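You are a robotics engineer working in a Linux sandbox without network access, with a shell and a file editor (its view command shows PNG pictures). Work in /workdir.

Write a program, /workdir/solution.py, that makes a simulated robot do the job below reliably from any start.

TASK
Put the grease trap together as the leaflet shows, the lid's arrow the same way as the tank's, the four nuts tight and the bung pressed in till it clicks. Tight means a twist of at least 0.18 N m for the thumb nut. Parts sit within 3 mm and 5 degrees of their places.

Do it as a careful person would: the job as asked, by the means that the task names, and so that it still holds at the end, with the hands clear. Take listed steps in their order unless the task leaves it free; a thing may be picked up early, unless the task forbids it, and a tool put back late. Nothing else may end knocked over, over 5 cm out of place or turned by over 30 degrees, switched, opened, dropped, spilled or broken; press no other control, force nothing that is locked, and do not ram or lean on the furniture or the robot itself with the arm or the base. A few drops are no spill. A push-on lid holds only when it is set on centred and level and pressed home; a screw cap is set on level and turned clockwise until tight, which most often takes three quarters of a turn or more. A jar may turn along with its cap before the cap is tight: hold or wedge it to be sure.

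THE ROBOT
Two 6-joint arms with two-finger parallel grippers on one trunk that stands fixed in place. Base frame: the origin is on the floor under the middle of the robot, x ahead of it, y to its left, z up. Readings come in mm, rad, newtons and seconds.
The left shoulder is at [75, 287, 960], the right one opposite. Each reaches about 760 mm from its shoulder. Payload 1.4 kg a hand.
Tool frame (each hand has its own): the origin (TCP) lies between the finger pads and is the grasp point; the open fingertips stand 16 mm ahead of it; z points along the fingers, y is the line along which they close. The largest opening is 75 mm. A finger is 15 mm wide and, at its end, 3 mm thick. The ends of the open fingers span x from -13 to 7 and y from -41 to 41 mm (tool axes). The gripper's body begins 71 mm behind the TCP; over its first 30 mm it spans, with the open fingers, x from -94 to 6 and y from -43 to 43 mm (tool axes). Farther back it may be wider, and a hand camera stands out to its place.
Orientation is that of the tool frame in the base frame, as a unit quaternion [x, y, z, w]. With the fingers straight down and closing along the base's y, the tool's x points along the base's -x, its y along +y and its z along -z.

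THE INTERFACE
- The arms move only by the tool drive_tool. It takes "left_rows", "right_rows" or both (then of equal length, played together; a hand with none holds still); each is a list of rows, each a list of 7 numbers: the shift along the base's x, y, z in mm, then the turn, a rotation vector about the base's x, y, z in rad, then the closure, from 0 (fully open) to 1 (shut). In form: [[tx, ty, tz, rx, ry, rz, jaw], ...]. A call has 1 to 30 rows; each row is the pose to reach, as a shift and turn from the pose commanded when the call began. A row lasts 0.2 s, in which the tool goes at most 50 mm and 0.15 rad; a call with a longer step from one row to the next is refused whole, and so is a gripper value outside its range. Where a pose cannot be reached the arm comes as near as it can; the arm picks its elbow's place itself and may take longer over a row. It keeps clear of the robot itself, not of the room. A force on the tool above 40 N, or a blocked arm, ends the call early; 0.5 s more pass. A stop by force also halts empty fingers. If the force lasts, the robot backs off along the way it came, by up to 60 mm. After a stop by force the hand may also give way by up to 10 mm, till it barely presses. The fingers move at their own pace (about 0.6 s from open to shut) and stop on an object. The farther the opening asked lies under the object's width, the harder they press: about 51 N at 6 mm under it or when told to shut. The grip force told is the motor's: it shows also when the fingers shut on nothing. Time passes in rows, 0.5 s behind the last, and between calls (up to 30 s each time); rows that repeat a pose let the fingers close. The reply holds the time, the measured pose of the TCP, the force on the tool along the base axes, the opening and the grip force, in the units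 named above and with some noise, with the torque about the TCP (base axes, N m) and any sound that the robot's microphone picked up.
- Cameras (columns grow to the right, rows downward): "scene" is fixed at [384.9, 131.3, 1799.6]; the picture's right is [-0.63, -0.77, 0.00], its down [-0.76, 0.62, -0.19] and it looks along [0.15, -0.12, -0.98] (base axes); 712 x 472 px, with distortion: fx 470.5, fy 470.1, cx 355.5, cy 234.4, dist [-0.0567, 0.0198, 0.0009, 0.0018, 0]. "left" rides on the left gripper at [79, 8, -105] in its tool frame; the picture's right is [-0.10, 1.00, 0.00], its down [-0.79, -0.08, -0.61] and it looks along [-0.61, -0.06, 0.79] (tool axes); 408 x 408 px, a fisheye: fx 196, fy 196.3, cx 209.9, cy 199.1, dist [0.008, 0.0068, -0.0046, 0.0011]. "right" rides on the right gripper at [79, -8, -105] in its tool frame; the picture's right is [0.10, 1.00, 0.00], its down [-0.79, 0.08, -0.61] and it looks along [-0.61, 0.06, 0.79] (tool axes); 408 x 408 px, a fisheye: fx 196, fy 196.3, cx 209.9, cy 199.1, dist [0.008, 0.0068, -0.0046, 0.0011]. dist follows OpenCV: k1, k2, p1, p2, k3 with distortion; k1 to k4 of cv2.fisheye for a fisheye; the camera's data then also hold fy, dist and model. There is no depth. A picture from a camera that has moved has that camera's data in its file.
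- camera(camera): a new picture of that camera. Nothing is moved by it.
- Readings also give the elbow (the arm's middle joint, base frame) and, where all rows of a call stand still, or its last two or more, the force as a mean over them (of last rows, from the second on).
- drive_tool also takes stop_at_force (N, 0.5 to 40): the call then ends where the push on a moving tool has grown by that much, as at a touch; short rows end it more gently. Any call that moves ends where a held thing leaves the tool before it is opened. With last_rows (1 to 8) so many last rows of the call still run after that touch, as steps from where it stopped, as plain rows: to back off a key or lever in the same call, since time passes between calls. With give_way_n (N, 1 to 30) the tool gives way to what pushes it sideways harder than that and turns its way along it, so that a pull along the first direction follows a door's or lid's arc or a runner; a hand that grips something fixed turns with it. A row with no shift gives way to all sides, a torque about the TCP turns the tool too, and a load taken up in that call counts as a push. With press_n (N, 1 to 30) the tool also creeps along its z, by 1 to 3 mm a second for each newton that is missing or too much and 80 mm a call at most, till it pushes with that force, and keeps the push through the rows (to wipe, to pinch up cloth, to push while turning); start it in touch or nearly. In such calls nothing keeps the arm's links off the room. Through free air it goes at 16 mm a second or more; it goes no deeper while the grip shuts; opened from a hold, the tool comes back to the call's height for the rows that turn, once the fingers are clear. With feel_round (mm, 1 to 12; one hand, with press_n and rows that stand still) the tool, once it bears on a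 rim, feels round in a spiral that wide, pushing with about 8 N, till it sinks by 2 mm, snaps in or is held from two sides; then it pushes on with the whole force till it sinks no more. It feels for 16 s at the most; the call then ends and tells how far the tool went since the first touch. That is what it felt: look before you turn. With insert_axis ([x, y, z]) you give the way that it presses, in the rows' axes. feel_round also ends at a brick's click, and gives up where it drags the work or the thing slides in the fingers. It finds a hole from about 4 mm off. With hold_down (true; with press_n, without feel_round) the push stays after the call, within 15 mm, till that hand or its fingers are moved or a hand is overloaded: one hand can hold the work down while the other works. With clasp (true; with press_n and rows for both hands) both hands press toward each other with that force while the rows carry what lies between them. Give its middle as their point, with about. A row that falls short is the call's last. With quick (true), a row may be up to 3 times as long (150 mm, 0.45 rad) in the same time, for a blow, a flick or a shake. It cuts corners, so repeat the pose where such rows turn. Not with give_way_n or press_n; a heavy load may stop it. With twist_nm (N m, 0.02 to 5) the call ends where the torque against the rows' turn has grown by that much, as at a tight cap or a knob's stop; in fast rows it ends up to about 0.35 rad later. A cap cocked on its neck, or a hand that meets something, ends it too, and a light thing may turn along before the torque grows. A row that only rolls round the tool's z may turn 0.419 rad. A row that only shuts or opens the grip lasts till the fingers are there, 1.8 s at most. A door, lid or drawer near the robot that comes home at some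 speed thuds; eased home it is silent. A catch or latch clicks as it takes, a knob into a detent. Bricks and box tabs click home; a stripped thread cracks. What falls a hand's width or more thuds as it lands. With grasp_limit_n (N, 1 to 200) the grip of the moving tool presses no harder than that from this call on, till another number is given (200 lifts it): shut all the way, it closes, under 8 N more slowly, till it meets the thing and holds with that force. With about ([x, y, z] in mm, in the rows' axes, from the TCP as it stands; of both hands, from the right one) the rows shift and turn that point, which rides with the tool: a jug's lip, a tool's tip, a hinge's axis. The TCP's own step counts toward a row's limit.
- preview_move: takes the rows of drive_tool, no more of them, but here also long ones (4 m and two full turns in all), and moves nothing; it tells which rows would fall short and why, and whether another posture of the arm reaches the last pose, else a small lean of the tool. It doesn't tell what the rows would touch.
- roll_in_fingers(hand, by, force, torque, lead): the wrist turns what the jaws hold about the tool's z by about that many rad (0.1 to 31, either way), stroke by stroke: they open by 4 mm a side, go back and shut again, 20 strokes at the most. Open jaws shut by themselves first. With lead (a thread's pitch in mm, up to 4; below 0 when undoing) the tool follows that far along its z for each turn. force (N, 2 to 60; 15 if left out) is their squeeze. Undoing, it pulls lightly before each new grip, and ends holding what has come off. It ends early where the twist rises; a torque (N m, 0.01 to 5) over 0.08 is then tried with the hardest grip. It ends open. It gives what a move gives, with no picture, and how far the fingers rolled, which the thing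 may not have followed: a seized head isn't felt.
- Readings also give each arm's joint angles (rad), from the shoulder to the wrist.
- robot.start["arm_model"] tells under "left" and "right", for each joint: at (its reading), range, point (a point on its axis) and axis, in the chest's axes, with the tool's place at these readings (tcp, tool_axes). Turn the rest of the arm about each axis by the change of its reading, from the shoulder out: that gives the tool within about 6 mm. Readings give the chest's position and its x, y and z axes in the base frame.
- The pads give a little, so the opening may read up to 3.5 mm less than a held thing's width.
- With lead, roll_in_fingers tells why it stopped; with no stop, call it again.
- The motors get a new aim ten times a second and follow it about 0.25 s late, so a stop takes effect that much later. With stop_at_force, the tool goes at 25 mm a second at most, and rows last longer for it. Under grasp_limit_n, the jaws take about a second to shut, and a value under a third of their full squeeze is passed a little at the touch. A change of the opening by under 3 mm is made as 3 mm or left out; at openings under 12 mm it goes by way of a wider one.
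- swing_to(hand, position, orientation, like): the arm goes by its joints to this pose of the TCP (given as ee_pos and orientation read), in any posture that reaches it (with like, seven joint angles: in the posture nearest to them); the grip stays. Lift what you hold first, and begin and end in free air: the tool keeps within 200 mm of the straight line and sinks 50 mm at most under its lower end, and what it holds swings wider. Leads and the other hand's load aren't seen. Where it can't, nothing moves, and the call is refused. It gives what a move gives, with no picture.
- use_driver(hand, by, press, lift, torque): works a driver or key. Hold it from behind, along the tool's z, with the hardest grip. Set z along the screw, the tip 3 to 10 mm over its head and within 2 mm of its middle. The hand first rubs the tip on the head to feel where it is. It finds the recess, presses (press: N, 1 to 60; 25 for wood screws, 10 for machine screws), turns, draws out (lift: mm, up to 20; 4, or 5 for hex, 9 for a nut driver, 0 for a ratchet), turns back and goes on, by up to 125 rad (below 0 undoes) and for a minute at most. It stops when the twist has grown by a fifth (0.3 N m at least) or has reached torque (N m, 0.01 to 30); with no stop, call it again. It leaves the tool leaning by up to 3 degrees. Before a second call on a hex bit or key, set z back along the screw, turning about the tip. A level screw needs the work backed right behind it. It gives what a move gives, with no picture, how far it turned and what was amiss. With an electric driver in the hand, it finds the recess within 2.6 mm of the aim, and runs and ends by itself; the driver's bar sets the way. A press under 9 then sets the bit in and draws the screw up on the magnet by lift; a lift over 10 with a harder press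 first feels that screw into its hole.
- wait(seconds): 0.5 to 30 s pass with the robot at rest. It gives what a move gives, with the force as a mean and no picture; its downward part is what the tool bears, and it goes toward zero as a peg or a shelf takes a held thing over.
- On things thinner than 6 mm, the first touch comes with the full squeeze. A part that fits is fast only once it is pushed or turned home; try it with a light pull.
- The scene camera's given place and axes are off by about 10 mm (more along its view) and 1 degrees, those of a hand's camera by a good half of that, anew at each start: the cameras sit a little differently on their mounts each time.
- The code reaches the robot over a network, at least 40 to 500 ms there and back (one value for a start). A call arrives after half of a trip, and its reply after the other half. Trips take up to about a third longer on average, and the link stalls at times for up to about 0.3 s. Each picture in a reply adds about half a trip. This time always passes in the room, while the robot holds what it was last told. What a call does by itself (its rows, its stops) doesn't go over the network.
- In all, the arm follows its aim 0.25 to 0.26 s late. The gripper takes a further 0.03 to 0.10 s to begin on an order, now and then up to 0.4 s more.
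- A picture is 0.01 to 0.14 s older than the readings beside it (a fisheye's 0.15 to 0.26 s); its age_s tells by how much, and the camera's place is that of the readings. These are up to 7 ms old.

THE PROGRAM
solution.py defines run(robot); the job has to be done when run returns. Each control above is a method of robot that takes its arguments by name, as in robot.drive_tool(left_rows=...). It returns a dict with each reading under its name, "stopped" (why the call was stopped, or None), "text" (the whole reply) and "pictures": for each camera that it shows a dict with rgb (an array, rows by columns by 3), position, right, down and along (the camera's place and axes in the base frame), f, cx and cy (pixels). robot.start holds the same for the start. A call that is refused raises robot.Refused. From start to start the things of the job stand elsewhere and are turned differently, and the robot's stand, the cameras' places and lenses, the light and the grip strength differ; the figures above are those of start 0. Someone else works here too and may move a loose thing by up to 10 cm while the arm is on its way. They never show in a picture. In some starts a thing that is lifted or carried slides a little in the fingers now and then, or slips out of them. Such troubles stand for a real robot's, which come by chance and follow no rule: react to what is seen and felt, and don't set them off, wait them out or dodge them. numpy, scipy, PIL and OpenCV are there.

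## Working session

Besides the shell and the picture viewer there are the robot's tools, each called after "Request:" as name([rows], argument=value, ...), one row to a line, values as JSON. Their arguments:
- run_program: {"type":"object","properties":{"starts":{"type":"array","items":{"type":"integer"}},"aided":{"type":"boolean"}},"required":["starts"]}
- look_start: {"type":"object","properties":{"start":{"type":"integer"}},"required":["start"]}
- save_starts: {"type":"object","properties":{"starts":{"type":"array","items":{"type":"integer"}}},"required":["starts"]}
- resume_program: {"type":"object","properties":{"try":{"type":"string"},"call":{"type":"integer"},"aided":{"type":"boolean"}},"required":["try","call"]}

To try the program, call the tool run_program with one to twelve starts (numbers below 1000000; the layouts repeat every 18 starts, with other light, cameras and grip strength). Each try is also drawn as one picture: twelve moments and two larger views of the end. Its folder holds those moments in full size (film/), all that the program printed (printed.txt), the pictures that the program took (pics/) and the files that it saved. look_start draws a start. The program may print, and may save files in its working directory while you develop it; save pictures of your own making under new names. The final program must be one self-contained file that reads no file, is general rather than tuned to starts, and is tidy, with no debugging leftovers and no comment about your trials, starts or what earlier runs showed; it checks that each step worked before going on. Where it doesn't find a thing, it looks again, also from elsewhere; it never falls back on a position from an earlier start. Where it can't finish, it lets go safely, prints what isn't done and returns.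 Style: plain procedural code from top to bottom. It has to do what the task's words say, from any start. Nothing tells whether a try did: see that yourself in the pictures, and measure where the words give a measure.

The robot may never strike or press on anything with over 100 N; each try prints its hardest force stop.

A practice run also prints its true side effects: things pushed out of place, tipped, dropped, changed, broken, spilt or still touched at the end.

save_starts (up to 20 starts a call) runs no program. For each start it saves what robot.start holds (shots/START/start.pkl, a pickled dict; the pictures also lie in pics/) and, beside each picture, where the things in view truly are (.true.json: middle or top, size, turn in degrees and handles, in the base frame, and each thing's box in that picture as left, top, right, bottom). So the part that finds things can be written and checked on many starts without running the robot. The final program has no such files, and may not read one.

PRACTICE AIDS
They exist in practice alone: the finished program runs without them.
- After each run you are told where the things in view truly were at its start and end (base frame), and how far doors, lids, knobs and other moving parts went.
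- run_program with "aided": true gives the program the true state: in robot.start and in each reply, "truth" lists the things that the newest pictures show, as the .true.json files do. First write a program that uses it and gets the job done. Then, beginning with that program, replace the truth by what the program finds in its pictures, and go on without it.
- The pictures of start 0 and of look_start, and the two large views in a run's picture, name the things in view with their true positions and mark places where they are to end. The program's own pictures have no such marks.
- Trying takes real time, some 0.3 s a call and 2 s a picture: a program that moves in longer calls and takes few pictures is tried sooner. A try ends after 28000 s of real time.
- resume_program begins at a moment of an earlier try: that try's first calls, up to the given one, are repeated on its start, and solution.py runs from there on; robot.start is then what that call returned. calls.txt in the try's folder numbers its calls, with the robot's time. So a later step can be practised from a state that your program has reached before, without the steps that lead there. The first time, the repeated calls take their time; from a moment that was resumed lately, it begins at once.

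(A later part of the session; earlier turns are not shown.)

```bash
cd /workdir && cat src/c_vision.py src/d_things.py
```

```text
# ---------------------------------------------------------------- edges in pictures

def camera_pose(picture):
    u, _, v = np.linalg.svd(np.column_stack([picture["right"], picture["down"], picture["along"]]))
    return pose(picture["position"], u @ v)


def project(picture, X):
    """Pixels of points given in the camera's frame."""
    k = picture["dist"]
    if picture.get("model") == "fisheye":
        r = np.hypot(X[..., 0], X[..., 1]) + 1e-9
        t = np.arctan2(r, X[..., 2])
        s = t * np.polyval([k[3], k[2], k[1], k[0], 1], t * t) / r
        x, y = X[..., 0] * s, X[..., 1] * s
    else:
        a, b = X[..., 0] / X[..., 2], X[..., 1] / X[..., 2]
        r2 = a * a + b * b
        s = np.polyval([k[4], k[1], k[0], 1], r2)
        x = a * s + 2 * k[2] * a * b + k[3] * (r2 + 2 * a * a)
        y = b * s + k[2] * (r2 + 2 * b * b) + 2 * k[3] * a * b
    return np.stack([picture["cx"] + picture["f"] * x, picture["cy"] + picture["fy"] * y], -1)


def hidden(points, solids, margin):
    """Which points (camera frame) lie behind one of the solids, grown by the margin."""
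    if not solids or not len(points):
        return np.zeros(len(points), bool)
    planes = np.vstack(solids)
    first = np.cumsum([0] + [len(s) for s in solids[:-1]])
    slope = points @ planes[:, :3].T + 1e-9
    t = (margin - planes[:, 3]) / slope
    enter = np.maximum.reduceat(np.where(slope < 0, t, 0), first, axis=1)
    leave = np.minimum.reduceat(np.where(slope > 0, t, 1), first, axis=1)
    return (enter < leave).any(1)


def in_picture(picture, X, uv, border=6):
    height, width = picture["rgb"].shape[:2]
    inside = (uv > border).all(-1) & (uv < (width - border, height - border)).all(-1)
    if picture.get("model") == "fisheye":
        return inside & (np.hypot(uv[..., 0] - picture["cx"], uv[..., 1] - picture["cy"]) < 1.09 * picture["f"])
    return inside & (X[..., 2] > 0)


def visible_samples(picture, part, M, blockers, spacing=3.):
    """The samples of a shape at pose M (camera frame) that should show, about `spacing` pixels apart."""
    seen = placed(M, part)
    e = seen["edges"]
    X, kind = e[:, :3], e[:, 15]
    sight, scale = -unit(X), picture["f"] / np.linalg.norm(X, axis=1)
    face1, face2 = (sight * e[:, 6:9]).sum(1), (sight * e[:, 9:12]).sum(1)
    contour = np.where(kind == PRINTED, face1 > .08, face1 * face2 < 0)
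    crease = (kind == SHARP) & (np.minimum(face1 * e[:, 12], face2 * e[:, 13]) * scale > 2.5)
    uv = project(picture, X)
    step = (project(picture, X + .1 * e[:, 3:6]) - uv) * 10
    pixels = np.linalg.norm(step, axis=1) * e[:, 14]
    ids = np.flatnonzero((contour | crease) & in_picture(picture, X, uv))
    ids = ids[np.diff(np.floor(np.cumsum(pixels[ids]) / spacing), prepend=0) > 0]
    ids = ids[~hidden(X[ids], seen["solids"], -.25)]
    ids = ids[~hidden(X[ids], blockers, 0)]
    normal = unit(step[ids]) @ [[0, 1], [-1, 0]]
    outward = np.where(kind[ids, None] == PRINTED, 0, e[ids, 6:9]) + e[ids, 9:12]
    normal *= np.sign(((project(picture, X[ids] + .1 * outward) - uv[ids]) * normal).sum(1) + 1e-12)[:, None]
    jacobian = np.stack([((project(picture, apply(M @ nudge(d), part["edges"][ids, :3])) - uv[ids]) * normal).sum(1)
                         for d in np.eye(6) * 1e-4], 1) * 1e4
    return {"ids": ids, "uv": uv[ids], "normal": normal, "jacobian": jacobian,
            "colour": e[ids, 16:19] * contour[ids, None], "weight": np.where(contour[ids], 1, .6)}


def edge_peaks(picture, samples, reach):
    """Offsets (pixels) and strengths of the edges that cross each sample's normal."""
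    if "float" not in picture:
        picture["float"] = picture["rgb"].astype(np.float32)
    r = np.arange(-reach - 3, reach + 3.01, .5)
    normal = samples["normal"][:, None]
    line = samples["uv"][:, None] + r[:, None] * normal
    profile = 0
    for k in (-1.6, -.55, .55, 1.6):
        at = (line + k * normal @ [[0, 1], [-1, 0]]).astype(np.float32)
        profile = profile + cv2.remap(picture["float"], at, None, cv2.INTER_LINEAR, borderMode=cv2.BORDER_REPLICATE) / 4
    slope = gaussian_filter1d(profile, 1.3, axis=1, order=1) * 2
    signed = np.maximum(-(slope * samples["colour"][:, None]).sum(2), 0)
    e = np.where(samples["colour"].any(1)[:, None], signed, np.linalg.norm(slope, axis=2))
    before, here, after = e[:, 5:-7], e[:, 6:-6], e[:, 7:-5]
    peak = (here > before) & (here >= after)
    offset = r[6:-6] + np.where(peak, .25 * (after - before) / (2 * here - before - after + 1e-6), 0)
    strongest = cv2.dilate(e, np.ones((1, 17), np.uint8))[:, 6:-6]
    strength = peak * here ** 2 / (here ** 2 + 5. ** 2) * np.sqrt(here / (strongest + 1e-6))
    order = np.argsort(-strength, axis=1)[:, :3 + reach // 2]
    return np.take_along_axis(offset, order, 1), np.take_along_axis(strength, order, 1)


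def edge_odds(offset, strength, shift, blur, reach):
    """How much likelier than clutter each peak is for a sample that lies `shift` along its normal."""
    clutter = (strength.sum(-1, keepdims=True) + 1) / (2 * reach + 6)
    return strength * np.exp(-.5 * ((offset - shift) / blur) ** 2) / (2.5 * blur * clutter)


def search_edges(picture, samples, mean, cov):
    """Tries many nudges around the expected one and gives the best few that differ."""
    J = samples["jacobian"]
    spread = np.sqrt(np.quantile(((J @ cov) * J).sum(1), .8))
    reach = int(np.clip(3.5 * spread + 3, 5, 60))
    offset, strength = edge_peaks(picture, samples, reach)
    grid = np.arange(-reach, reach + .01, .5)
    prior, metric, worth = np.linalg.inv(cov), J.T @ J / len(J), min(.3, 60 / len(J))
    tries = mean + np.vstack([np.zeros(6), RANDOM.multivariate_normal(np.zeros(6), 1.5 * cov, 3000)])
    blur = max(spread / 4, 1.2)
    for level in range(12):
        odds = edge_odds(offset[:, None], strength[:, None], grid[None, :, None], blur, reach).sum(2)
        table = np.pad(np.log(.4 + odds) * samples["weight"][:, None], ((0, 0), (1, 1)), constant_values=-.5)
        cells = np.clip(np.rint(2 * (tries @ J.T + reach)).astype(int) + 1, 0, len(grid) + 1)
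        score = worth * table[np.arange(len(J)), cells].sum(1) - .5 * (((tries - mean) @ prior) * (tries - mean)).sum(1)
        order, best = np.argsort(-score)[:600], []
        while len(order) and len(best) < 12:
            best.append(tries[order[0]])
            apart = tries[order] - best[-1]
            order = order[((apart @ metric) * apart).sum(1) > (1.2 * blur) ** 2]
        if blur <= 1.2 and level >= 2:
            break
        local = np.linalg.inv(prior + metric / (.6 * blur) ** 2)
        steps = RANDOM.multivariate_normal(np.zeros(6), local, 120) * np.linspace(0, 1.3, 120)[:, None]
        tries = (np.array(best)[:, None] + steps).reshape(-1, 6)
        blur = max(blur * .75, 1.2)
    return best[:4]


def refine_edges(picture, part, expected, M, prior, blockers):
    """Settles the pose M on the nearest edges; None if too little of the shape shows."""
    for blurs in ((1.6, 1.3, 1.1, 1.), (.9, .8, .7, .7, .7)):
        samples = visible_samples(picture, part, M, blockers)
        J, step = samples["jacobian"], np.zeros(6)
        if len(J) < 8:
            return None
        offset, strength = edge_peaks(picture, samples, 5)
        worth, away = min(.3, 60 / len(J)), between(expected, M)
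        for blur in blurs:
            odds = edge_odds(offset, strength, (J @ step)[:, None], blur, 5)
            match = odds.sum(1) / (.4 + odds.sum(1))
            target = (odds * offset).sum(1) / (odds.sum(1) + 1e-9)
            weight = match * samples["weight"] * worth / .5 ** 2
            information = (J.T * weight) @ J
            pull = (J.T * weight) @ target
            step = np.linalg.solve(information + prior, pull - prior @ away)
        M = M @ nudge(step)
    away = between(expected, M)
    return {"pose": M, "information": information, "pull": pull - information @ step, "count": len(J),
            "match": np.average(match, weights=samples["weight"]), "samples": samples,
            "residual": target - J @ step, "matches": match,
            "score": worth * np.log(.4 + odds.sum(1)) @ samples["weight"] - .5 * away @ prior @ away}


def fit_shape(picture, part, expected, cov, blockers):
    """Finds a shape near its expected pose (camera frame); cov is that of a nudge in its own axes."""
    samples = visible_samples(picture, part, expected, blockers, 4.)
    if len(samples["ids"]) < 8:
        return None
    prior = np.linalg.inv(cov)
    fits = [refine_edges(picture, part, expected, expected @ nudge(v), prior, blockers)
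            for v in search_edges(picture, samples, np.zeros(6), cov)]
    return max(filter(None, fits), key=lambda fit: fit["score"], default=None)


# ---------------------------------------------------------------- the things of the job
# Each frame has its origin in the middle of the thing's underside; the arrows of tank and lid are +x.

FLANGE_TOP, STUD_TOP, TANK_FLOOR, SPIGOT_TOP, LID_THICKNESS = 114, 132, 17, 38, 6
STUDS = [(-108, 74), (108, 74), (108, -74), (-108, -74)]
SLOT_X = {"screen": -35, "baffle": 10, "weir": 55}
PLATE_HEIGHT = {"screen": 90, "baffle": 92, "weir": 72}
RACK_X = {"screen": 290, "baffle": 190, "weir": 240}
STRAINER_X, SPIGOT_X, BUNG_HOLE_X = -73, 84, 80
NUTS = ["nut 1", "nut 2", "nut 3", "nut 4"]
FACING_FRONT = rot_x(90 * DEG)

SHAPES = {
    "board": joined(mark(rectangle(-359.5, 359.5, -139.3, 139.3, 8), 0),
                    shape(solids=[block(rectangle(-360, 360, -140, 140), -12, 0)]),
                    shape(solids=[block(rectangle(x - 8, x + 8, 4, 128), 0, 17) for x in RACK_X.values()])),
    "tank": joined(
        mark(rectangle(-122, 122, -86, 86, 8), FLANGE_TOP),
        rim(rectangle(-107, 107, -62, 62), TANK_FLOOR, FLANGE_TOP, 15),
        walls(107, 62, 122, 86, FLANGE_TOP - 3, FLANGE_TOP),
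        walls(107, 62, 109.5, 64.5, 14, FLANGE_TOP - 2),
        shape([outline_edges(rectangle(-109.5, 109.5, -64.5, 64.5), 14, FLANGE_TOP - 3, top=False)],
              [block(rectangle(-108, 108, -63, 63), 14, TANK_FLOOR)]),
        placed(pose((0, -64.5, 0), FACING_FRONT), mark(rectangle(-60, 60, 58, 88), 0, YELLOW)),
        placed(pose((0, 0, 84), rot_y(-90 * DEG)), prism(circle(19.8), 109.5, 132)),
        placed(pose((0, 0, 60), rot_y(90 * DEG)), prism(circle(16), 109.5, 132, DARK)),
        prism(circle(10.3, SPIGOT_X), TANK_FLOOR, SPIGOT_TOP, bottom=False),
        *[prism(circle(2.9, x, y, 16), FLANGE_TOP, STUD_TOP) for x, y in STUDS]),
    "screen": prism(rectangle(-1.5, 1.5, -60.8, 60.8), 0, PLATE_HEIGHT["screen"]),
    "baffle": prism(rectangle(-1.5, 1.5, -60.8, 60.8), 0, PLATE_HEIGHT["baffle"], BLUE),
    "weir": prism(rectangle(-1.5, 1.5, -60.8, 60.8), 0, PLATE_HEIGHT["weir"], YELLOW),
    "strainer": joined(shape([outline_edges(rectangle(-57.6, 57.6, -28.6, 28.6), 0, 78, rim=2.5)]),
                       rim(rectangle(-55.2, 55.2, -26, 26), 0, 78, 2.5), walls(55.2, 26, 57.6, 28.6, 0, 78),
                       prism(rectangle(-5.8, 5.8, -25.5, 25.5), 78, 91.5, bottom=False)),
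    "pipe": joined(prism(circle(13.9), 0, 80), rim(circle(10.9), 0, 80, 3)),
    "lid": joined(prism(rectangle(-121.8, 121.8, -85.8, 85.8, 8), 0, LID_THICKNESS, DARK),
                  prism(rectangle(-38.5, 38.5, -7.3, 7.3), LID_THICKNESS, 31.6),
                  mark(rectangle(-60.2, 60.2, -60.2, -29.9), LID_THICKNESS, YELLOW),
                  rim(circle(11.3, BUNG_HOLE_X), 0, LID_THICKNESS),
                  *[rim(circle(3.5, x, y, 12), 0, LID_THICKNESS) for x, y in STUDS]),
    "bung": joined(prism(circle(14.7), 8, 10.6, ORANGE), prism(circle(8.8), 10.6, 24),
                   shape(solids=[block(circle(11, sides=12), 0, 8)])),
    **{nut: joined(prism(circle(13), 6, 18, RED), mark(circle(2.9, sides=12), 18, DARK),
                   shape(solids=[block(circle(7, sides=12), 0, 6)])) for nut in NUTS},
}

# Where the parts board keeps each part.  This only tells where to look first.
BOARD_PLACE = {"tank": pose((0, 42, 0)), "strainer": pose((215, -75, 0)), "pipe": pose((325, -75, 0)),
               "lid": pose((-262, 0, 0), rot_z(90 * DEG)), "bung": pose((115, -105, 0)),
               **{plate: pose((x, 66, 0)) for plate, x in RACK_X.items()},
               **{nut: pose((-125 + 60 * k, -105, 0)) for k, nut in enumerate(NUTS)}}
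WEIGHT = {"screen": .5, "baffle": .5, "weir": .4, "strainer": 1., "pipe": .3, "lid": 3., "bung": .1,
          **{nut: .1 for nut in NUTS}}  # newtons


# ---------------------------------------------------------------- the arms

HANDS = ("left", "right")
SIDE = {"left": 1, "right": -1}
JOINT_LOW = np.array([-2.583, -1.535, .035, -1.535, .035, -2.059])
JOINT_HIGH = np.array([3.019, 2.059, 3.054, 1.535, 3.106, 2.059])
STIFFNESS = np.array([80, 80, 80, 10, 10, 10.])  # N m per rad
FRICTION = np.array([5, 15, 14, 9, 8, 8.]) / 1000  # how far a joint trails its command
UPPER_ARM, FOREARM, ELBOW_KINK = 264, np.hypot(245, 60), np.arctan2(60, 245)
FLIP = np.diag([-1., 1, -1])
FULL_OPENING = 75
# A finger, from tip to root: z, outer face, and z, x, y of its slanted far edge; y counts from the pad.
FINGER = np.array([(14.8, 3., 14.8, -2.3, -.4), (6.8, 4.2, 6.8, -11.7, -.1), (-1.2, 5.5, -1.2, -19.7, .3),
                   (-13.2, 7.8, -11.2, -27.8, .7), (-25.2, 12.7, -21.2, -35.9, 1.1),
                   (-37.2, 17.5, -31.2, -44.2, 1.5), (-49.2, 22.2, -41.2, -52.9, 2.)])
FINGER_FRONT = 7.4


def shoulder(hand):
    return np.array([60, 300 * SIDE[hand], 960.])


def arm_chain(hand, q):
    """The tool's pose, and a point on and the direction of each joint's axis."""
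    s = SIDE[hand]
    R0 = rot_z(-s * q[0])
    R1 = R0 @ rot_y(q[1])
    R2 = R1 @ rot_y(q[2] - np.pi / 2)
    R3 = R2 @ rot_y(q[3] - np.pi / 2)
    R4 = R3 @ rot_x(s * (q[4] - np.pi / 2))
    R5 = R4 @ rot_z(s * q[5])
    points = np.cumsum([shoulder(hand), R0 @ (20, 0, 0), R1 @ (0, 0, UPPER_ARM), R2 @ (245, 0, 60),
                        R3 @ (0, 0, -74), np.zeros(3)], axis=0)
    axes = np.array([-s * UP, R0[:, 1], R0[:, 1], R0[:, 1], s * R3[:, 0], s * R4[:, 2]])
    return pose(points[5] + R5 @ (-44, 0, -166.3), R5 @ FLIP), points, axes


def arm_jacobian(hand, q, point=None):
    """Shift of a point (the TCP if none) and turn of the tool for each joint's turn, in base axes."""
    tool, points, axes = arm_chain(hand, q)
    return np.hstack([np.cross(axes, (tool[:3, 3] if point is None else point) - points), axes]).T


def arm_joints(hand, tool):
    """The joint angles for a tool pose, and how far the arm must stretch (516 at the most)."""
    s = SIDE[hand]
    wrist = apply(tool, (-44, 0, -166.3)) - shoulder(hand)
    bearing = heading(wrist)
    M = rot_z(-bearing) @ tool[:3, :3] @ FLIP
    pitch = np.arctan2(M[0, 2], M[2, 2])
    x, z = np.hypot(wrist[0], wrist[1]) - 20 + 74 * np.sin(pitch), wrist[2] + 74 * np.cos(pitch)
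    stretch = np.hypot(x, z)
    bend = np.arccos(np.clip((stretch ** 2 - UPPER_ARM ** 2 - FOREARM ** 2) / (2 * UPPER_ARM * FOREARM), -1, 1))
    lift = np.arctan2(x, z) - np.arctan2(FOREARM * np.sin(bend), UPPER_ARM + FOREARM * np.cos(bend))
    return np.array([-s * bearing, lift, bend + ELBOW_KINK, pitch + np.pi - lift - bend - ELBOW_KINK,
                     np.pi / 2 - s * np.arcsin(np.clip(M[1, 2], -1, 1)), s * np.arctan2(M[1, 0], M[1, 1])]), stretch


def own_weight_torque(hand, q):
    tool, points, axes = arm_chain(hand, q)
    middles = np.vstack([points[0], (points[1:4] + points[2:5]) / 2, points[5], apply(tool, (-44, 0, -90))])
    weights = np.array([0, 14.4, 9.8, 4.6, 3.9, 7.8]) / 1000
    levers = np.triu(np.ones((6, 6))) * weights @ middles - points * np.cumsum(weights[::-1])[::-1, None]
    return (np.cross(levers, -UP) * axes).sum(1)


def tool_axes(bearing, tilt):
    """Fingers tilted from straight down toward the bearing, closing level, with the camera behind."""
    return rot_z(bearing) @ rot_y(-tilt) @ FLIP


def finger_outline(opening):
    """The fingers' edges as the hand's camera sees them."""
    edges, front = [], np.array([1., 0, 0])
    for s in (1, -1):
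        out = np.array([0, s, 0.])
        outer = np.c_[np.full(7, FINGER_FRONT), s * (opening / 2 + FINGER[:, 1]), FINGER[:, 0]]
        far = np.c_[FINGER[:, 3], s * (opening / 2 + FINGER[:, 4]), FINGER[:, 2]]
        tip = np.array([FINGER_FRONT, far[0, 1], far[0, 2]])
        edges += [edge(a, b, front, out, 9, 9, PRINTED, ANY) for a, b in zip([tip, *outer], outer)]
        edges += [edge(a, b, -out, -front, 9, 9, PRINTED, ANY) for a, b in zip([tip, *far[:-2]], far)]
    return shape(edges)


def gripper_solids(opening):
    """What hides things from the hand's own camera, a little grown."""
    solids = [block(rectangle(-100, 11, -50, 50), -200, -62), block(rectangle(-100, 11, -62, 62), -75, -56)]
    sections = [(17, 4.5, -4), (-13, 9.5, -32), (-56, 27, -72)]
    for s in (1, -1):
        for pair in zip(sections, sections[1:]):
            solids.append(hull([(x, s * (opening / 2 + y), z) for z, thick, far in pair
                                for x in (far, 9) for y in (-1, thick)]))
    return solids


def spread_points(corners, step):
    """Points about `step` apart on all lines between the given corners."""
    corners = np.array(corners, float)
    return np.vstack([np.linspace(a, b, int(np.linalg.norm(b - a) / step) + 2)
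                      for k, a in enumerate(corners) for b in corners[:k]])


def finger_points():
    points = []
    for z in np.r_[16:-30:-3.5, -30:-72:-7]:
        far = np.interp(-z, np.r_[-FINGER[:, 2], 62], np.r_[FINGER[:, 3], -90])
        thick = np.interp(-z, -FINGER[:, 0], FINGER[:, 1])
        points += [(x, y, z) for x in np.linspace(far, FINGER_FRONT, 5) for y in (0, thick)]
    return np.array(points)


def body_points():
    """Points on the gripper's body, its motors, the camera and the camera's rod."""
    ring = circle(1, sides=10)
    return np.vstack([spread_points([(x, y, z) for x in (-94, 6) for y in (-43, 43)], 9) for z in (-71, -101)]
                     + [np.c_[ring * r + (-44, 0), np.full(10, z)] for r, z in ((31, -125), (40, -150), (45, -185))]
                     + [spread_points([(x, y, z) for x in (72, 100) for y in (-22, 22) for z in (-100, -128)], 14),
                        np.linspace((-15, 0, -122), (75, 0, -112), 12)])


FINGER_POINTS, BODY_POINTS = finger_points(), body_points()
```

```bash
cd /workdir && cat src/e_filter.py src/f_motion.py
```

```text
# ---------------------------------------------------------------- what is known, and how well

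class S:
    """The state of the run."""


ARM_SIGMA = {"offset": np.full(6, .05), "sag": np.array([.01, 3, 4, 8, 8, .01]) / 1000,
             "play": np.array([2, 2, 2.5, 4, 5, 5]) / 1000, "mount": np.array([4, 4, 6.5, .008, .008, .008])}
SLOTS = {key: slice(6 * k, 6 * k + 6) for k, key in enumerate(
    [(hand, what) for hand in HANDS for what in ARM_SIGMA] + ["scene", *SHAPES])}
ON_SUPPORT = (2, 2, .3, .2 * DEG, .2 * DEG, 1 * DEG)


class Trouble(Exception):
    """A step did not work; the text says what went wrong."""


def reset_slot(key, sigma):
    k = SLOTS[key]
    S.x[k], S.cov[k, :], S.cov[:, k] = 0, 0, 0
    S.cov[k, k] = np.diag(np.square(sigma))


def take_reply(reply):
    """Notes the readings; the play of a joint that has moved is less well known."""
    S.reply = reply
    for hand in HANDS:
        read = pose(reply[hand + "_ee_pos"], Rotation.from_quat(reply[hand + "_orientation"]).as_matrix())
        q = np.array(reply[hand + "_joint angles"])[[0, 1, 3, 4, 5, 6]]
        tool = arm_chain(hand, q)[0]
        trust = np.array([8, 8, 8, 1200, 1200, 1200.])
        gap = np.r_[read[:3, 3] - tool[:3, 3], turn_vector(read[:3, :3] @ tool[:3, :3].T)] * trust
        J = arm_jacobian(hand, q) * trust[:, None]
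        q = q + np.linalg.solve(J.T @ J + 1000. ** 2 * np.eye(6), J.T @ gap)
        k, keep = SLOTS[hand, "play"], np.exp(-np.maximum(abs(q - S.q.get(hand, q)) - .001, 0) / .1)
        S.x[k] *= keep
        S.cov[k, :] *= keep[:, None]
        S.cov[:, k] *= keep
        S.cov[k, k] += np.diag((1 - keep ** 2) * ARM_SIGMA["play"] ** 2)
        S.q[hand], S.opening[hand] = q, reply[hand + "_opening"]
        S.aim.setdefault(hand, read)


def held_by(hand):
    return next((name for name, parent in S.parent.items() if parent == hand), None)


def load_torque(hand, q):
    """Joint torques (N m) from the weight of what the hand carries."""
    name = held_by(hand)
    if name is None:
        return np.zeros(6)
    middle = apply(arm_chain(hand, q)[0], local_pose(name)[:3, 3])
    return -S.weight[name] / 1000 * arm_jacobian(hand, q, middle)[2]


def joint_error(hand, q, x, torque=None):
    """How far the true joint angles lie from the readings q."""
    if torque is None:
        torque = own_weight_torque(hand, q) + load_torque(hand, q)
    return x[SLOTS[hand, "offset"]] + x[SLOTS[hand, "play"]] + x[SLOTS[hand, "sag"]] * torque


def local_pose(name, x=None):
    return S.base[name] @ nudge((S.x if x is None else x)[SLOTS[name]])


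def where(name, x=None):
    """The true pose, in the base frame, of a thing or of a hand's tool."""
    x = S.x if x is None else x
    if name in HANDS:
        return arm_chain(name, S.q[name] + joint_error(name, S.q[name], x))[0]
    parent = S.parent[name]
    return local_pose(name, x) if parent is None else where(parent, x) @ local_pose(name, x)


def camera_at(camera, x=None):
    x = S.x if x is None else x
    if camera == "scene":
        return S.base["scene"] @ nudge(x[SLOTS["scene"]])
    return where(camera, x) @ S.base[camera] @ nudge(x[SLOTS[camera, "mount"]])


def put(name, parent, world_pose, sigma=ON_SUPPORT):
    """Notes that a thing now stands on, or is held by, the parent."""
    base = world_pose if parent is None else inverse(where(parent)) @ world_pose
    S.parent[name], S.base[name] = parent, base
    reset_slot(name, sigma)


def loosen(name, sigma):
    """Allows that a thing has shifted since it was last seen."""
    S.cov[SLOTS[name], SLOTS[name]] += np.diag(np.square(sigma))


def linearise(camera, name, x):
    """The pose of a thing in a camera's frame, and how it changes with the state."""
    keys, link = ["scene"] if camera == "scene" else [(camera, what) for what in ARM_SIGMA], name
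    while link is not None:
        keys += [(link, what) for what in ARM_SIGMA] if link in HANDS else [link]
        link = S.parent.get(link)
    seen = inverse(camera_at(camera, x)) @ where(name, x)
    H = np.zeros((6, len(x)))
    for i in {i for key in keys for i in range(SLOTS[key].start, SLOTS[key].stop)}:
        shifted = x.copy()
        shifted[i] += 1e-5
        H[:, i] = between(seen, inverse(camera_at(camera, shifted)) @ where(name, shifted)) / 1e-5
    return seen, H


def absorb(camera, name, fit, seen, H):
    """Kalman update by one fit, which is never trusted beyond a small floor."""
    floor = np.diag(np.square([.25, .25, .25, .002, .002, .002]))
    soften = np.linalg.inv(np.eye(6) + fit["information"] @ floor)
    information, pull = soften @ fit["information"], soften @ fit["pull"]
    x = S.x
    for again in (True, False):
        gain = S.cov @ H.T @ np.linalg.inv(np.eye(6) + information @ H @ S.cov @ H.T)
        away = between(seen, fit["pose"])
        x = S.x + gain @ (information @ (away + H @ (x - S.x)) + pull)
        if not again or np.linalg.norm(away[3:]) < .02:
            break
        seen, H = linearise(camera, name, x)
    S.x, S.cov = x, S.cov - gain @ information @ H @ S.cov
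    S.cov = (S.cov + S.cov.T) / 2


# ---------------------------------------------------------------- looking

def snapshot(camera):
    picture = dict(S.robot.camera(camera=camera)["pictures"][camera])
    picture["camera"] = camera
    return picture


def blockers(camera, skip):
    """The solids, in the camera's frame, of the hand and of all things but the skipped ones."""
    eye = camera_at(camera)
    solids = [planes @ inverse(where(name)) @ eye for name in S.parent if name not in skip
              for planes in SHAPES[name]["solids"]]
    if camera in HANDS and camera not in skip:
        solids += [planes @ inverse(where(camera)) @ eye for planes in gripper_solids(S.opening[camera])]
    return solids


def try_fit(picture, name, part=None, skip=()):
    """Fits a thing where it is expected, without yet believing the result."""
    camera = picture["camera"]
    seen, H = linearise(camera, name, S.x)
    cov = H @ S.cov @ H.T + np.diag(np.square([.3, .3, .3, .002, .002, .002]))
    fit = fit_shape(picture, part or SHAPES[name], seen, cov, blockers(camera, (name, *skip)))
    return fit, seen, H


def see(picture, name, part=None, skip=(), least=.55):
    """Updates the state from a thing in a picture.  True if it is there, None if it could not show."""
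    fit, seen, H = try_fit(picture, name, part, skip)
    if fit is None:
        return None
    if fit["match"] < least:
        return False
    absorb(picture["camera"], name, fit, seen, H)
    return True


def see_fingers(picture):
    hand = picture["camera"]
    return see(picture, hand, finger_outline(S.opening[hand]), skip=SHAPES)


def look(hand, *names):
    """Takes a picture with a hand's camera and fits the named things; tells which were found."""
    picture = snapshot(hand)
    found = {name: see(picture, name) for name in names}
    if held_by(hand) is None and S.opening[hand] > 35 and S.finger_looks[hand] < 6:
        S.finger_looks[hand] += bool(see_fingers(picture))
    S.picture = picture
    return found


# ---------------------------------------------------------------- room for the hand

def solid_table(name):
    solids = SHAPES[name]["solids"]
    corners = SHAPES[name]["edges"][:, :3]
    return (np.vstack(solids), np.cumsum([0] + [len(s) for s in solids[:-1]]),
            corners.min(0) - (40, 40, 60), corners.max(0) + 60)


SOLID_TABLES = {name: solid_table(name) for name in SHAPES}
TABLE_BELOW_BOARD = 12


def obstacles(*skip):
    """The things that stand about, each with the pose that takes the base frame into its own."""
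    return {name: inverse(where(name)) for name in S.parent if name not in skip and S.parent[name] not in HANDS}


def distance(points, scene):
    """How near the points come to the things of a scene or to the table; 40 stands for far."""
    nearest = min(40, points[:, 2].min() - S.table)
    for name, to_own in scene.items():
        planes, first, low, high = SOLID_TABLES[name]
        own = apply(to_own, points)
        own = own[((own > low) & (own < high)).all(1)]
        if len(own):
            depth = np.maximum.reduceat(own @ planes[:, :3].T + planes[:, 3], first, axis=1)
            nearest = min(nearest, depth.min())
    return nearest


def fingers_at(opening):
    one = FINGER_POINTS + (0, opening / 2, 0)
    return np.vstack([one, one * (1, -1, 1)])


def hand_points(hand):
    """Points on the hand and on what it holds, in the tool's frame."""
    name = held_by(hand)
    load = [apply(local_pose(name), SHAPES[name]["edges"][::3, :3])] if name else []
    return np.vstack([fingers_at(S.opening[hand]), BODY_POINTS, *load])


def reach_margin(hand, tool):
    """Positive if the arm reaches the pose with room to spare; roughly in mm."""
    q, stretch = arm_joints(hand, tool)
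    q = q - S.x[SLOTS[hand, "offset"]]
    wrist = apply(tool, (-44, 0, -166.3)) - shoulder(hand)
    return min(505 - stretch, stretch - 130, 200 * (np.minimum(q - JOINT_LOW, JOINT_HIGH - q).min() - .07),
               np.hypot(wrist[0], wrist[1]) - 130)


def leaned_into_reach(hand, tool):
    """The pose itself, or else the pose leaned about the TCP as little as the arm needs."""
    across = np.cross(unit((tool[:3, 3] - shoulder(hand)) * (1, 1, 0)), UP)
    for degrees in sorted(np.arange(-60, 61, 1.5), key=abs):
        leaned = pose(tool[:3, 3], nudge(np.r_[0, 0, 0, across * degrees * DEG])[:3, :3] @ tool[:3, :3])
        if reach_margin(hand, leaned) >= -4:
            return leaned
    raise Trouble(f"the {hand} arm does not reach {tool[:3, 3].round()}")


def raised(tool, height):
    return pose(height * UP) @ tool


# ---------------------------------------------------------------- moving

def wanted_joints(hand, tool):
    """The readings that the joints will have when the tool truly is at the pose."""
    q = arm_joints(hand, tool)[0]
    return q - joint_error(hand, q - S.x[SLOTS[hand, "offset"]], S.x)


def closure(opening):
    return float(np.clip(1 - opening / FULL_OPENING, 0, 1))


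def drive(hand, commands, jaws=None, **options):
    """Sends one row for each commanded set of joint angles, and more where the steps are too long."""
    jaws = [S.jaw[hand]] * len(commands) if jaws is None else jaws
    steps, last = [], arm_joints(hand, S.aim[hand])[0]
    for q, jaw in zip(commands, jaws):
        q = np.clip(q, JOINT_LOW + (.01, .01, .3, .01, .01, .01), JOINT_HIGH - .01)
        gap = between(arm_chain(hand, last)[0], arm_chain(hand, q)[0])
        count = int(max(np.linalg.norm(gap[:3]) / 44, np.linalg.norm(gap[3:]) / .135, abs(q - last).max() / .25)) + 1
        steps += [(arm_chain(hand, last + (q - last) * k / count)[0], jaw) for k in range(1, count + 1)]
        last = q
    while steps:
        start, rows = S.aim[hand], []
        while steps and len(rows) < 30 and np.linalg.norm(between(start, steps[0][0])[3:]) < 2.6:
            S.aim[hand], S.jaw[hand] = steps.pop(0)
            shift, turn = S.aim[hand][:3, 3] - start[:3, 3], turn_vector(S.aim[hand][:3, :3] @ start[:3, :3].T)
            rows.append([float(v) for v in (*shift, *turn, S.jaw[hand])])
        take_reply(S.robot.drive_tool(**{hand + "_rows": rows}, **options))
        if S.reply["stopped"]:
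            S.aim[hand] = arm_chain(hand, S.q[hand])[0]
            raise Trouble(f"the {hand} arm was stopped: {S.reply['stopped']}")


def lead(hand, q, force=None, at=None):
    """How far the command must lie beyond the joints q to bear the load and push with a force (N)."""
    torque = -load_torque(hand, q)
    if force is not None:
        torque = torque + arm_jacobian(hand, q, at)[:3].T @ force / 1000
    return torque / STIFFNESS


def line(start, end, step):
    """Poses from start (left out) to end, with steps of at most `step` mm at the fingers or the wrist."""
    shift, turn = end[:3, 3] - start[:3, 3], turn_vector(end[:3, :3] @ start[:3, :3].T)
    count = int(max(np.linalg.norm(shift), 300 * np.linalg.norm(turn)) / step) + 1
    return [pose(start[:3, 3] + shift * f, nudge(np.r_[0, 0, 0, turn * f])[:3, :3] @ start[:3, :3])
            for f in np.arange(1, count + 1) / count]


def commands_along(hand, poses, start=None):
    """Joint commands that lead each joint by its friction in the way that it is going."""
    q = S.q[hand] if start is None else start
    drag = np.clip((arm_joints(hand, S.aim[hand])[0] - q - lead(hand, q)) / FRICTION, -1, 1) * (start is None)
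    commands = []
    for tool in poses:
        q, before = wanted_joints(hand, tool), q
        drag = np.clip(drag + (q - before) / .003, -1, 1)
        commands.append(q + lead(hand, q) + .9 * FRICTION * drag)
    return commands


def move(hand, tool, step=20, opening=None):
    """Goes straight to a pose, easing in at the end."""
    if opening is not None:
        S.jaw[hand] = closure(opening)
    poses = line(where(hand), tool, step)
    if len(poses) > 1:
        poses[-1:] = line(poses[-2], tool, step * .55)
    drive(hand, commands_along(hand, poses))


def miss(hand, tool, point=(0, 0, 0)):
    """How far a point of the tool is from where the pose would have it: level, in height, in angle."""
    now = where(hand)
    gap = apply(tool, point) - apply(now, point)
    return np.hypot(gap[0], gap[1]), abs(gap[2]), np.linalg.norm(between(now, tool)[3:])


def settle(hand, tool, level=1., height=2., angle=.02, point=(0, 0, 0), tries=4):
    """Corrects the joints, against their friction, till a point of the tool is near enough to its aim."""
    for _ in range(tries):
        if (np.array(miss(hand, tool, point)) <= (level, height, angle)).all():
            return True
        q, now = S.q[hand], where(hand)
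        trust = 1 / np.array([level, level, height, angle, angle, angle])
        gap = np.r_[apply(tool, point) - apply(now, point), turn_vector(tool[:3, :3] @ now[:3, :3].T)] * trust
        J = arm_jacobian(hand, q, apply(now, point)) * trust[:, None]
        need = np.linalg.solve(J.T @ J + np.diag(1 / np.array([.02, .012, .012, .03, .03, .03]) ** 2), J.T @ gap)
        way = np.sign(need)
        lag = arm_joints(hand, S.aim[hand])[0] - q - lead(hand, q)
        drag = np.where(abs(need) > .001, way * np.clip(way * lag, .8 * FRICTION, 2.5 * FRICTION), .8 * lag)
        drive(hand, [q + need + lead(hand, q) + drag])
    return bool((np.array(miss(hand, tool, point)) <= (level, height, angle)).all())


def arc(hand, start, end, step):
    """Poses from start to end that swing round the arm's base."""
    centre = shoulder(hand) * (1, 1, 0)
    a, b = (heading(M[:3, 3] - centre) for M in (start, end))
    flat = [pose(R=rot_z(-angle)) @ pose(-centre) @ M for angle, M in ((a, start), (b, end))]
    rolls = [SIDE[hand] * arm_joints(hand, M)[0][5] for M in (start, end)]
    flat = [M @ pose(R=rot_z(roll)) for M, roll in zip(flat, rolls)]
    span = max(np.linalg.norm(end[:3, 3] - start[:3, 3]), 300 * np.linalg.norm(between(start, end)[3:]),
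               300 * abs(rolls[1] - rolls[0]))
    count, turn = int(span / step) + 1, between(*flat)[3:]
    return [pose(centre, rot_z(a + f * (b - a)))
            @ pose(flat[0][:3, 3] * (1 - f) + flat[1][:3, 3] * f, flat[0][:3, :3])
            @ nudge(np.r_[0, 0, 0, turn * f]) @ pose(R=rot_z(-rolls[0] * (1 - f) - rolls[1] * f))
            for f in np.arange(1, count + 1) / count]


def travel(hand, tool, opening=None, step=30):
    """Goes to a pose by the lowest way, up, across and down, that leaves room around hand and load."""
    start, scene, points = where(hand), obstacles(), hand_points(hand)
    if opening is not None:
        points = np.vstack([points, fingers_at(opening)])
    for rise in range(0, 261, 20):
        top = min(start[2, 3], tool[2, 3]) + rise
        a, b = (raised(M, max(top - M[2, 3], 0)) for M in (start, tool))
        across = [leaned_into_reach(hand, M) for M in arc(hand, a, b, step)]
        room = [distance(apply(M, points), scene) for M in across]
        ends = [distance(apply(M, points), scene) - 3 for M in (start, tool)]
        gone = [np.array([np.linalg.norm(between(end, M) * (1, 1, 1, 150, 150, 150)) for M in across])
                for end in (a, b)]
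        if (room >= np.minimum(28, np.minimum(ends[0] + .4 * gone[0], ends[1] + .4 * gone[1]))).all():
            break
    else:
        raise Trouble(f"no free way for the {hand} hand")
    up = line(start, a, step * .7) if a[2, 3] > start[2, 3] + 1 else []
    down = line(b, tool, step * .7) if b[2, 3] > tool[2, 3] + 1 else []
    poses = [leaned_into_reach(hand, M) for M in up] + across + [leaned_into_reach(hand, M) for M in down]
    if len(poses) > 1:
        poses[-1:] = line(poses[-2], poses[-1], step * .4)
    jaws = [S.jaw[hand] if opening is None or k < len(up) else closure(opening) for k in range(len(poses))]
    drive(hand, commands_along(hand, poses), jaws)


def set_jaws(hand, opening, force=None):
    """Opens or shuts the fingers where the hand stands."""
    options = {} if force is None else {"grasp_limit_n": force}
    drive(hand, [arm_joints(hand, S.aim[hand])[0]] * 2, [closure(opening)] * 2, **options)
```

```bash
cd /workdir && cat src/g_survey.py dev/wrap.py dev/t1.py build.py lib.py
```

```text
# ---------------------------------------------------------------- finding the kit

def begin(robot):
    S.robot, S.x, S.cov = robot, np.zeros(6 * len(SLOTS)), np.zeros((6 * len(SLOTS),) * 2)
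    S.q, S.opening, S.aim, S.parent, S.weight = {}, {}, {}, {}, dict(WEIGHT)
    S.finger_looks = {hand: 0 for hand in HANDS}
    take_reply(robot.start)
    S.jaw = {hand: closure(S.opening[hand]) for hand in HANDS}
    pictures = {camera: {**picture, "camera": camera} for camera, picture in robot.start["pictures"].items()}
    S.base = {"scene": camera_pose(pictures["scene"])}
    reset_slot("scene", (8, 8, 15, .015, .015, .015))
    for hand in HANDS:
        for what, sigma in ARM_SIGMA.items():
            reset_slot((hand, what), sigma)
        S.base[hand] = inverse(S.aim[hand]) @ camera_pose(pictures[hand])
        see_fingers(pictures[hand])
    return pictures["scene"]


def colour_maps(picture):
    """How red, orange, yellow and blue each pixel is, from 0 to 1, whatever the light."""
    r, g, b = np.moveaxis(np.log(cv2.GaussianBlur(picture["rgb"], (0, 0), .7).astype(np.float32) + 12), 2, 0)
    warm, cool = r - g - np.median(r - g), g - b - np.median(g - b)
    maps = {RED: (warm - 1.3 * abs(cool) - .15) / .25, ORANGE: np.minimum(warm - .15, cool - .25) / .15,
            YELLOW: (cool - 1.5 * abs(warm - .1) - .3) / .25, BLUE: np.minimum(-warm - .1, -cool - .15) / .15}
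    return {colour: np.clip(m, 0, 1) for colour, m in maps.items()}


def kit_shape():
    return joined(SHAPES["board"], *[placed(M, SHAPES[name]) for name, M in BOARD_PLACE.items()])


def board_guesses(picture, height):
    """Poses of the board that put the coloured parts on the picture's coloured patches, best first."""
    maps, to_camera, cell = colour_maps(picture), inverse(camera_at("scene")), 5
    x, y = np.meshgrid(np.arange(-100, 1200, cell), np.arange(-1000, 1000, cell), indexing="ij")
    spots = [(RED, nut, (0, 0, 16)) for nut in NUTS] + [
        (ORANGE, "bung", (0, 0, 16)), (YELLOW, "lid", (-40, -45, 6)), (YELLOW, "lid", (40, -45, 6)),
        (YELLOW, "weir", (0, 0, 60)), (BLUE, "baffle", (0, -35, 75)), (BLUE, "baffle", (0, 35, 75))]
    layers = []
    for colour, name, point in spots:
        spot = apply(BOARD_PLACE[name], point)
        uv = project(picture, apply(to_camera, np.stack([x, y, np.full(x.shape, height + spot[2])], -1)))
        layer = cv2.remap(cv2.dilate(maps[colour], np.ones((3, 3))), uv.astype(np.float32), None, cv2.INTER_LINEAR)
        layers.append((spot, cv2.GaussianBlur(layer, (0, 0), 1.2)))
    guesses = []
    for yaw in np.arange(0, 360, 2) * DEG:
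        total = 0
        for spot, layer in layers:
            shift = rot_z(yaw) @ spot / cell
            total = total + cv2.warpAffine(layer, np.array([[1, 0, -shift[1]], [0, 1, -shift[0]]]), layer.shape[::-1])
        k = np.argmax(total)
        guesses.append((total.flat[k], pose((x.flat[k], y.flat[k], height), rot_z(yaw))))
    best = []
    for score, M in sorted(guesses, key=lambda guess: -guess[0]):
        if all(np.linalg.norm(between(M, other) * (1, 1, 1, 0, 0, 300)) > 60 for other in best):
            best.append(M)
    return best[:3]


def find_board(picture):
    """Finds the board with its parts in a picture of the scene camera."""
    kit, sigma, fits = kit_shape(), (12, 12, 20, .1 * DEG, .1 * DEG, 2.5 * DEG), []
    for guess in board_guesses(picture, 750):
        put("board", None, guess, sigma)
        fit = try_fit(picture, "board", kit)[0]
        fits += [(fit["score"], guess)] if fit else []
    if not fits:
        return False
    put("board", None, max(fits, key=lambda fit: fit[0])[1], sigma)
    if not see(picture, "board", kit, least=.5):
        return False
    for name, place in BOARD_PLACE.items():
        put(name, "board", where("board") @ place)
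    S.table = where("board")[2, 3] - TABLE_BELOW_BOARD
    return True



# ================================================================ development harness (not in the final program)
import pickle as _pk, time as _time, copy as _copy, traceback as _tb, base64 as _b64, zlib as _zl
np.set_printoptions(precision=1, suppress=True, linewidth=220)
DEV = dict(n=0, truth=None, pics=[], calls=[], t0=_time.time())
def _state(): return _copy.deepcopy({k: v for k, v in vars(S).items() if not k.startswith('__') and k not in ('robot', 'picture', 'reply')})
class _Proxy:
    def __init__(s, r): s.r = r; s.start = r.start; s.Refused = r.Refused
    def __getattr__(s, name):
        f = getattr(s.r, name)
        def call(**k):
            out = f(**k); DEV['n'] += 1
            if out.get('truth') and name == 'camera': DEV['truth'] = out['truth']
            if name == 'camera':
                DEV['pics'].append(dict(n=DEV['n'], cam=k['camera'], pic={a: b for a, b in out['pictures'][k['camera']].items() if a != 'rgb'}, png=cv2.imencode('.png', out['pictures'][k['camera']]['rgb'])[1], state=_state(), truth=out.get('truth'), fits=[], note=DEV.get('note')))
            else:
                DEV['calls'].append(dict(n=DEV['n'], name=name, k=k, out={a: b for a, b in out.items() if a not in ('pictures', 'truth')}, note=DEV.get('note')))
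                for l in out['text'].split('\n'):
                    if not any(l.startswith(p) for p in ('time_s', 'left_', 'right_', 'chest', 'left joints allow', 'right joints allow')) and l.strip(): log('!!', l[:260])
            return out
        return call
_lines = []
def log(*a):
    s = '[%d] ' % DEV['n'] + ' '.join(('%.2f' % x) if isinstance(x, float) else str(x) for x in a); _lines.append(s)
    open('dev.txt', 'a').write(s + '\n')
_tf0 = try_fit
def try_fit(picture, name, *a, **k):
    fit, seen, H = _tf0(picture, name, *a, **k)
    if DEV['pics']: DEV['pics'][-1]['fits'].append(dict(name=name, seen=seen, **({k: fit[k] for k in ('pose', 'match', 'count', 'matches', 'information', 'score')} | {'uv': fit['samples']['uv']} if fit else {})))
    return fit, seen, H
_see0 = see
def see(picture, name, *a, **k):
    before = inverse(camera_at(picture['camera'])) @ where(name)
    r = _see0(picture, name, *a, **k)
    f = DEV['pics'][-1]['fits'][-1] if DEV['pics'] and DEV['pics'][-1]['fits'] else {}
    log('  see', picture['camera'], name, r, *((f['count'], float(f['match'])) if 'count' in f else ()), between(before, inverse(camera_at(picture['camera'])) @ where(name)) * [1, 1, 1, 57.3, 57.3, 57.3])
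    return r
_TN = dict(tank='tank', screen='screen', baffle='baffle', weir='weir', strainer='strainer', pipe='pipe', lid='lid', bung='bung', nut='nut')
_HH = dict(tank=66, screen=45, baffle=46, weir=36, strainer=46, pipe=40, lid=16, bung=12.5, nut=9)
def truth_of(name):
    key = name.split()[0]; c = [t for t in DEV['truth'] or [] if key in t['name'] and 'leaflet' not in t['name']]
    if not c: return None
    p = apply(where(name), (0, 0, _HH[key]))
    return min(c, key=lambda t: np.linalg.norm(np.array(t['centre']) - p))
def tell(name):
    """truth and belief, both in the tank's frame"""
    t, k = truth_of(name), truth_of('tank') or DEV.get('tank')
    if t is None or k is None: return log('  truth', name, 'not shown')
    DEV['tank'] = k; W = pose(k['centre'][:2] + [752], rot_z(k['yaw'] * DEG)); M = inverse(where('tank')) @ where(name)
    log('  truth', name, apply(inverse(W), t['centre']) - (0, 0, _HH[name.split()[0]]), 'yaw', t['yaw'] - k['yaw'], 'tilt', t['tilt'], '| belief', apply(M, (0, 0, _HH[name.split()[0]])) - (0, 0, _HH[name.split()[0]]), 'yaw %.1f tilt %.1f' % (heading(M[:3, 0]) / DEG, np.arccos(min(M[2, 2], 1)) / DEG))
def checkpoint(label):
    DEV['note'] = label; log('== ' + label, 't=%.0f real=%.0f' % (S.reply['time_s'], _time.time() - DEV['t0']))
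    _pk.dump(_state(), open('ck_%d.pkl' % DEV['n'], 'wb'))
RESUME = None
def resumed(robot):
    if RESUME is None: return False
    for k, v in _pk.loads(_zl.decompress(_b64.b64decode(RESUME[1]))).items(): setattr(S, k, v)
    S.robot = robot; DEV['n'] = RESUME[0]; take_reply(robot.wait(seconds=.5)); return True
def _dev_run(main):
    def run(robot):
        robot = _Proxy(robot); DEV['truth'] = robot.start.get('truth')
        try: main(robot)
        except BaseException as e:
            log('EXC', _tb.format_exc()[-1500:]); print('EXC', repr(e))
        log('end real=%.0f' % (_time.time() - DEV['t0']))
        _pk.dump(dict(pics=DEV['pics'], calls=DEV['calls']), open('log.pkl', 'wb'))
    return run
def run(robot):
    find_board(begin(robot));rng=np.random.default_rng(0)
    W=where('tank');A=W[1,3]<150
    for hand in (['left','right'] if A else ['left']):
        if A:
            other='right' if hand=='left' else 'left';s=SIDE[other]
            travel(other,pose(shoulder(other)+rot_z(s*.5)@(250,0,60),tool_axes(s*.5,0)))
        first=True
        for i in range(22):
            W=where('tank')
            u=rng.uniform(-200,60) if A and hand=='left' else rng.uniform(-60,200) if A else rng.uniform(-150,150)
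            if i%2==0 or i<2:
                p=apply(W,(u,rng.uniform(-80,60),260 if i<2 else rng.uniform(190,240)))
                T=leaned_into_reach(hand,pose(p,tool_axes(heading(p-shoulder(hand))+rng.uniform(-.5,.5),rng.uniform(5,35)*DEG)))
                travel(hand,T)
            else:
                T=leaned_into_reach(hand,pose(rng.uniform(-1,1,3)*12)@T);move(hand,T,8)
            m0=miss(hand,T);n=DEV['n'];ok=settle(hand,T);log('move',i,np.array(m0)*[1,1,57],'->',np.array(miss(hand,T))*[1,1,57],ok,DEV['n']-n)
            if first:
                pic=snapshot(hand);see(pic,'board',kit_shape(),skip=SHAPES);see_fingers(pic);first=False
                for n in BOARD_PLACE: see(pic,n)
            else: look(hand,'tank','board')
    for h in HANDS: log(h,*[S.x[SLOTS[h,w]]*1e3 for w in('offset','sag')],S.x[SLOTS[h,'mount']]*[1,1,1,57,57,57])
    log(where('tank')[:3,3])
"""build.py final | build.py dev/x.py [run call]"""
import sys,glob,base64,zlib
src=''.join(open(f).read() for f in sorted(glob.glob('/workdir/src/[a-z]_*.py')))
if sys.argv[1]!='final':
    src+=open('/workdir/dev/wrap.py').read()+open(sys.argv[1]).read()
    if len(sys.argv)>2:
        d=glob.glob('/workdir/runs/%s*'%sys.argv[2])[0];print(d)
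        src+='\nRESUME=(%d,%r)\n'%(int(sys.argv[3]),base64.b64encode(zlib.compress(open(d+'/ck_%s.pkl'%sys.argv[3],'rb').read())).decode())
    src+='\nrun=_dev_run(run)\n'
open('/workdir/solution.py','w').write(src);compile(src,'s','exec')
import glob as _g, sys as _s
for _f in sorted(_g.glob('/workdir/src/[a-y]_*.py')): exec(compile(open(_f).read(),_f,'exec'))
from tl import load,sheet,rundir
def draw(pic,items,s=2,gamma=.75,crop=None):
    im=cv2.resize((255*(pic['rgb']/255.)**gamma).astype(np.uint8),None,fx=s,fy=s,interpolation=cv2.INTER_CUBIC)
    for uv,col in items:
        for i,p in enumerate(uv):
            c=col if isinstance(col,tuple) else ((0,255,0) if col[i]>.5 else (255,0,0))
            cv2.circle(im,tuple(int(v*16) for v in (p+.5)*s-.5),10 if s<4 else 16,c,-1,cv2.LINE_AA,4)
    if crop: im=im[crop[1]*s:(crop[1]+crop[3])*s,crop[0]*s:(crop[0]+crop[2])*s]
    return im
def truth_pose(l,name,k=0,z=752.):
    t=[t for t in l['truth'] if name in t['name']][k]
    return pose(t['centre'][:2]+[z],rot_z(t['yaw']*DEG))
def adj(M):
    R,p=M[:3,:3],M[:3,3];A=np.zeros((6,6));A[:3,:3]=A[3:,3:]=R;A[:3,3:]=np.cross(p,R.T).T;return A
def ortho(pic,M,o,ex,ey,w,h,s):
    a,b=np.meshgrid(np.arange(0,w,1/s),np.arange(0,h,1/s))
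    P=np.array(o)+a[...,None]*np.array(ex)+b[...,None]*np.array(ey)
    uv=project(pic,apply(M,P)).astype(np.float32)
    return cv2.remap(pic['rgb'],uv[...,0],uv[...,1],cv2.INTER_CUBIC)
import pickle
from tl import plot
def logof(d): return pickle.load(open(_g.glob('/workdir/runs/%s*'%d)[0]+'/log.pkl','rb'))
def restore(p):
    for k,v in pickle.loads(pickle.dumps(p['state'])).items(): setattr(S,k,v)
    pic=dict(p['pic']);pic['rgb']=cv2.imdecode(p['png'],1);pic['camera']=p['cam'];return pic
```

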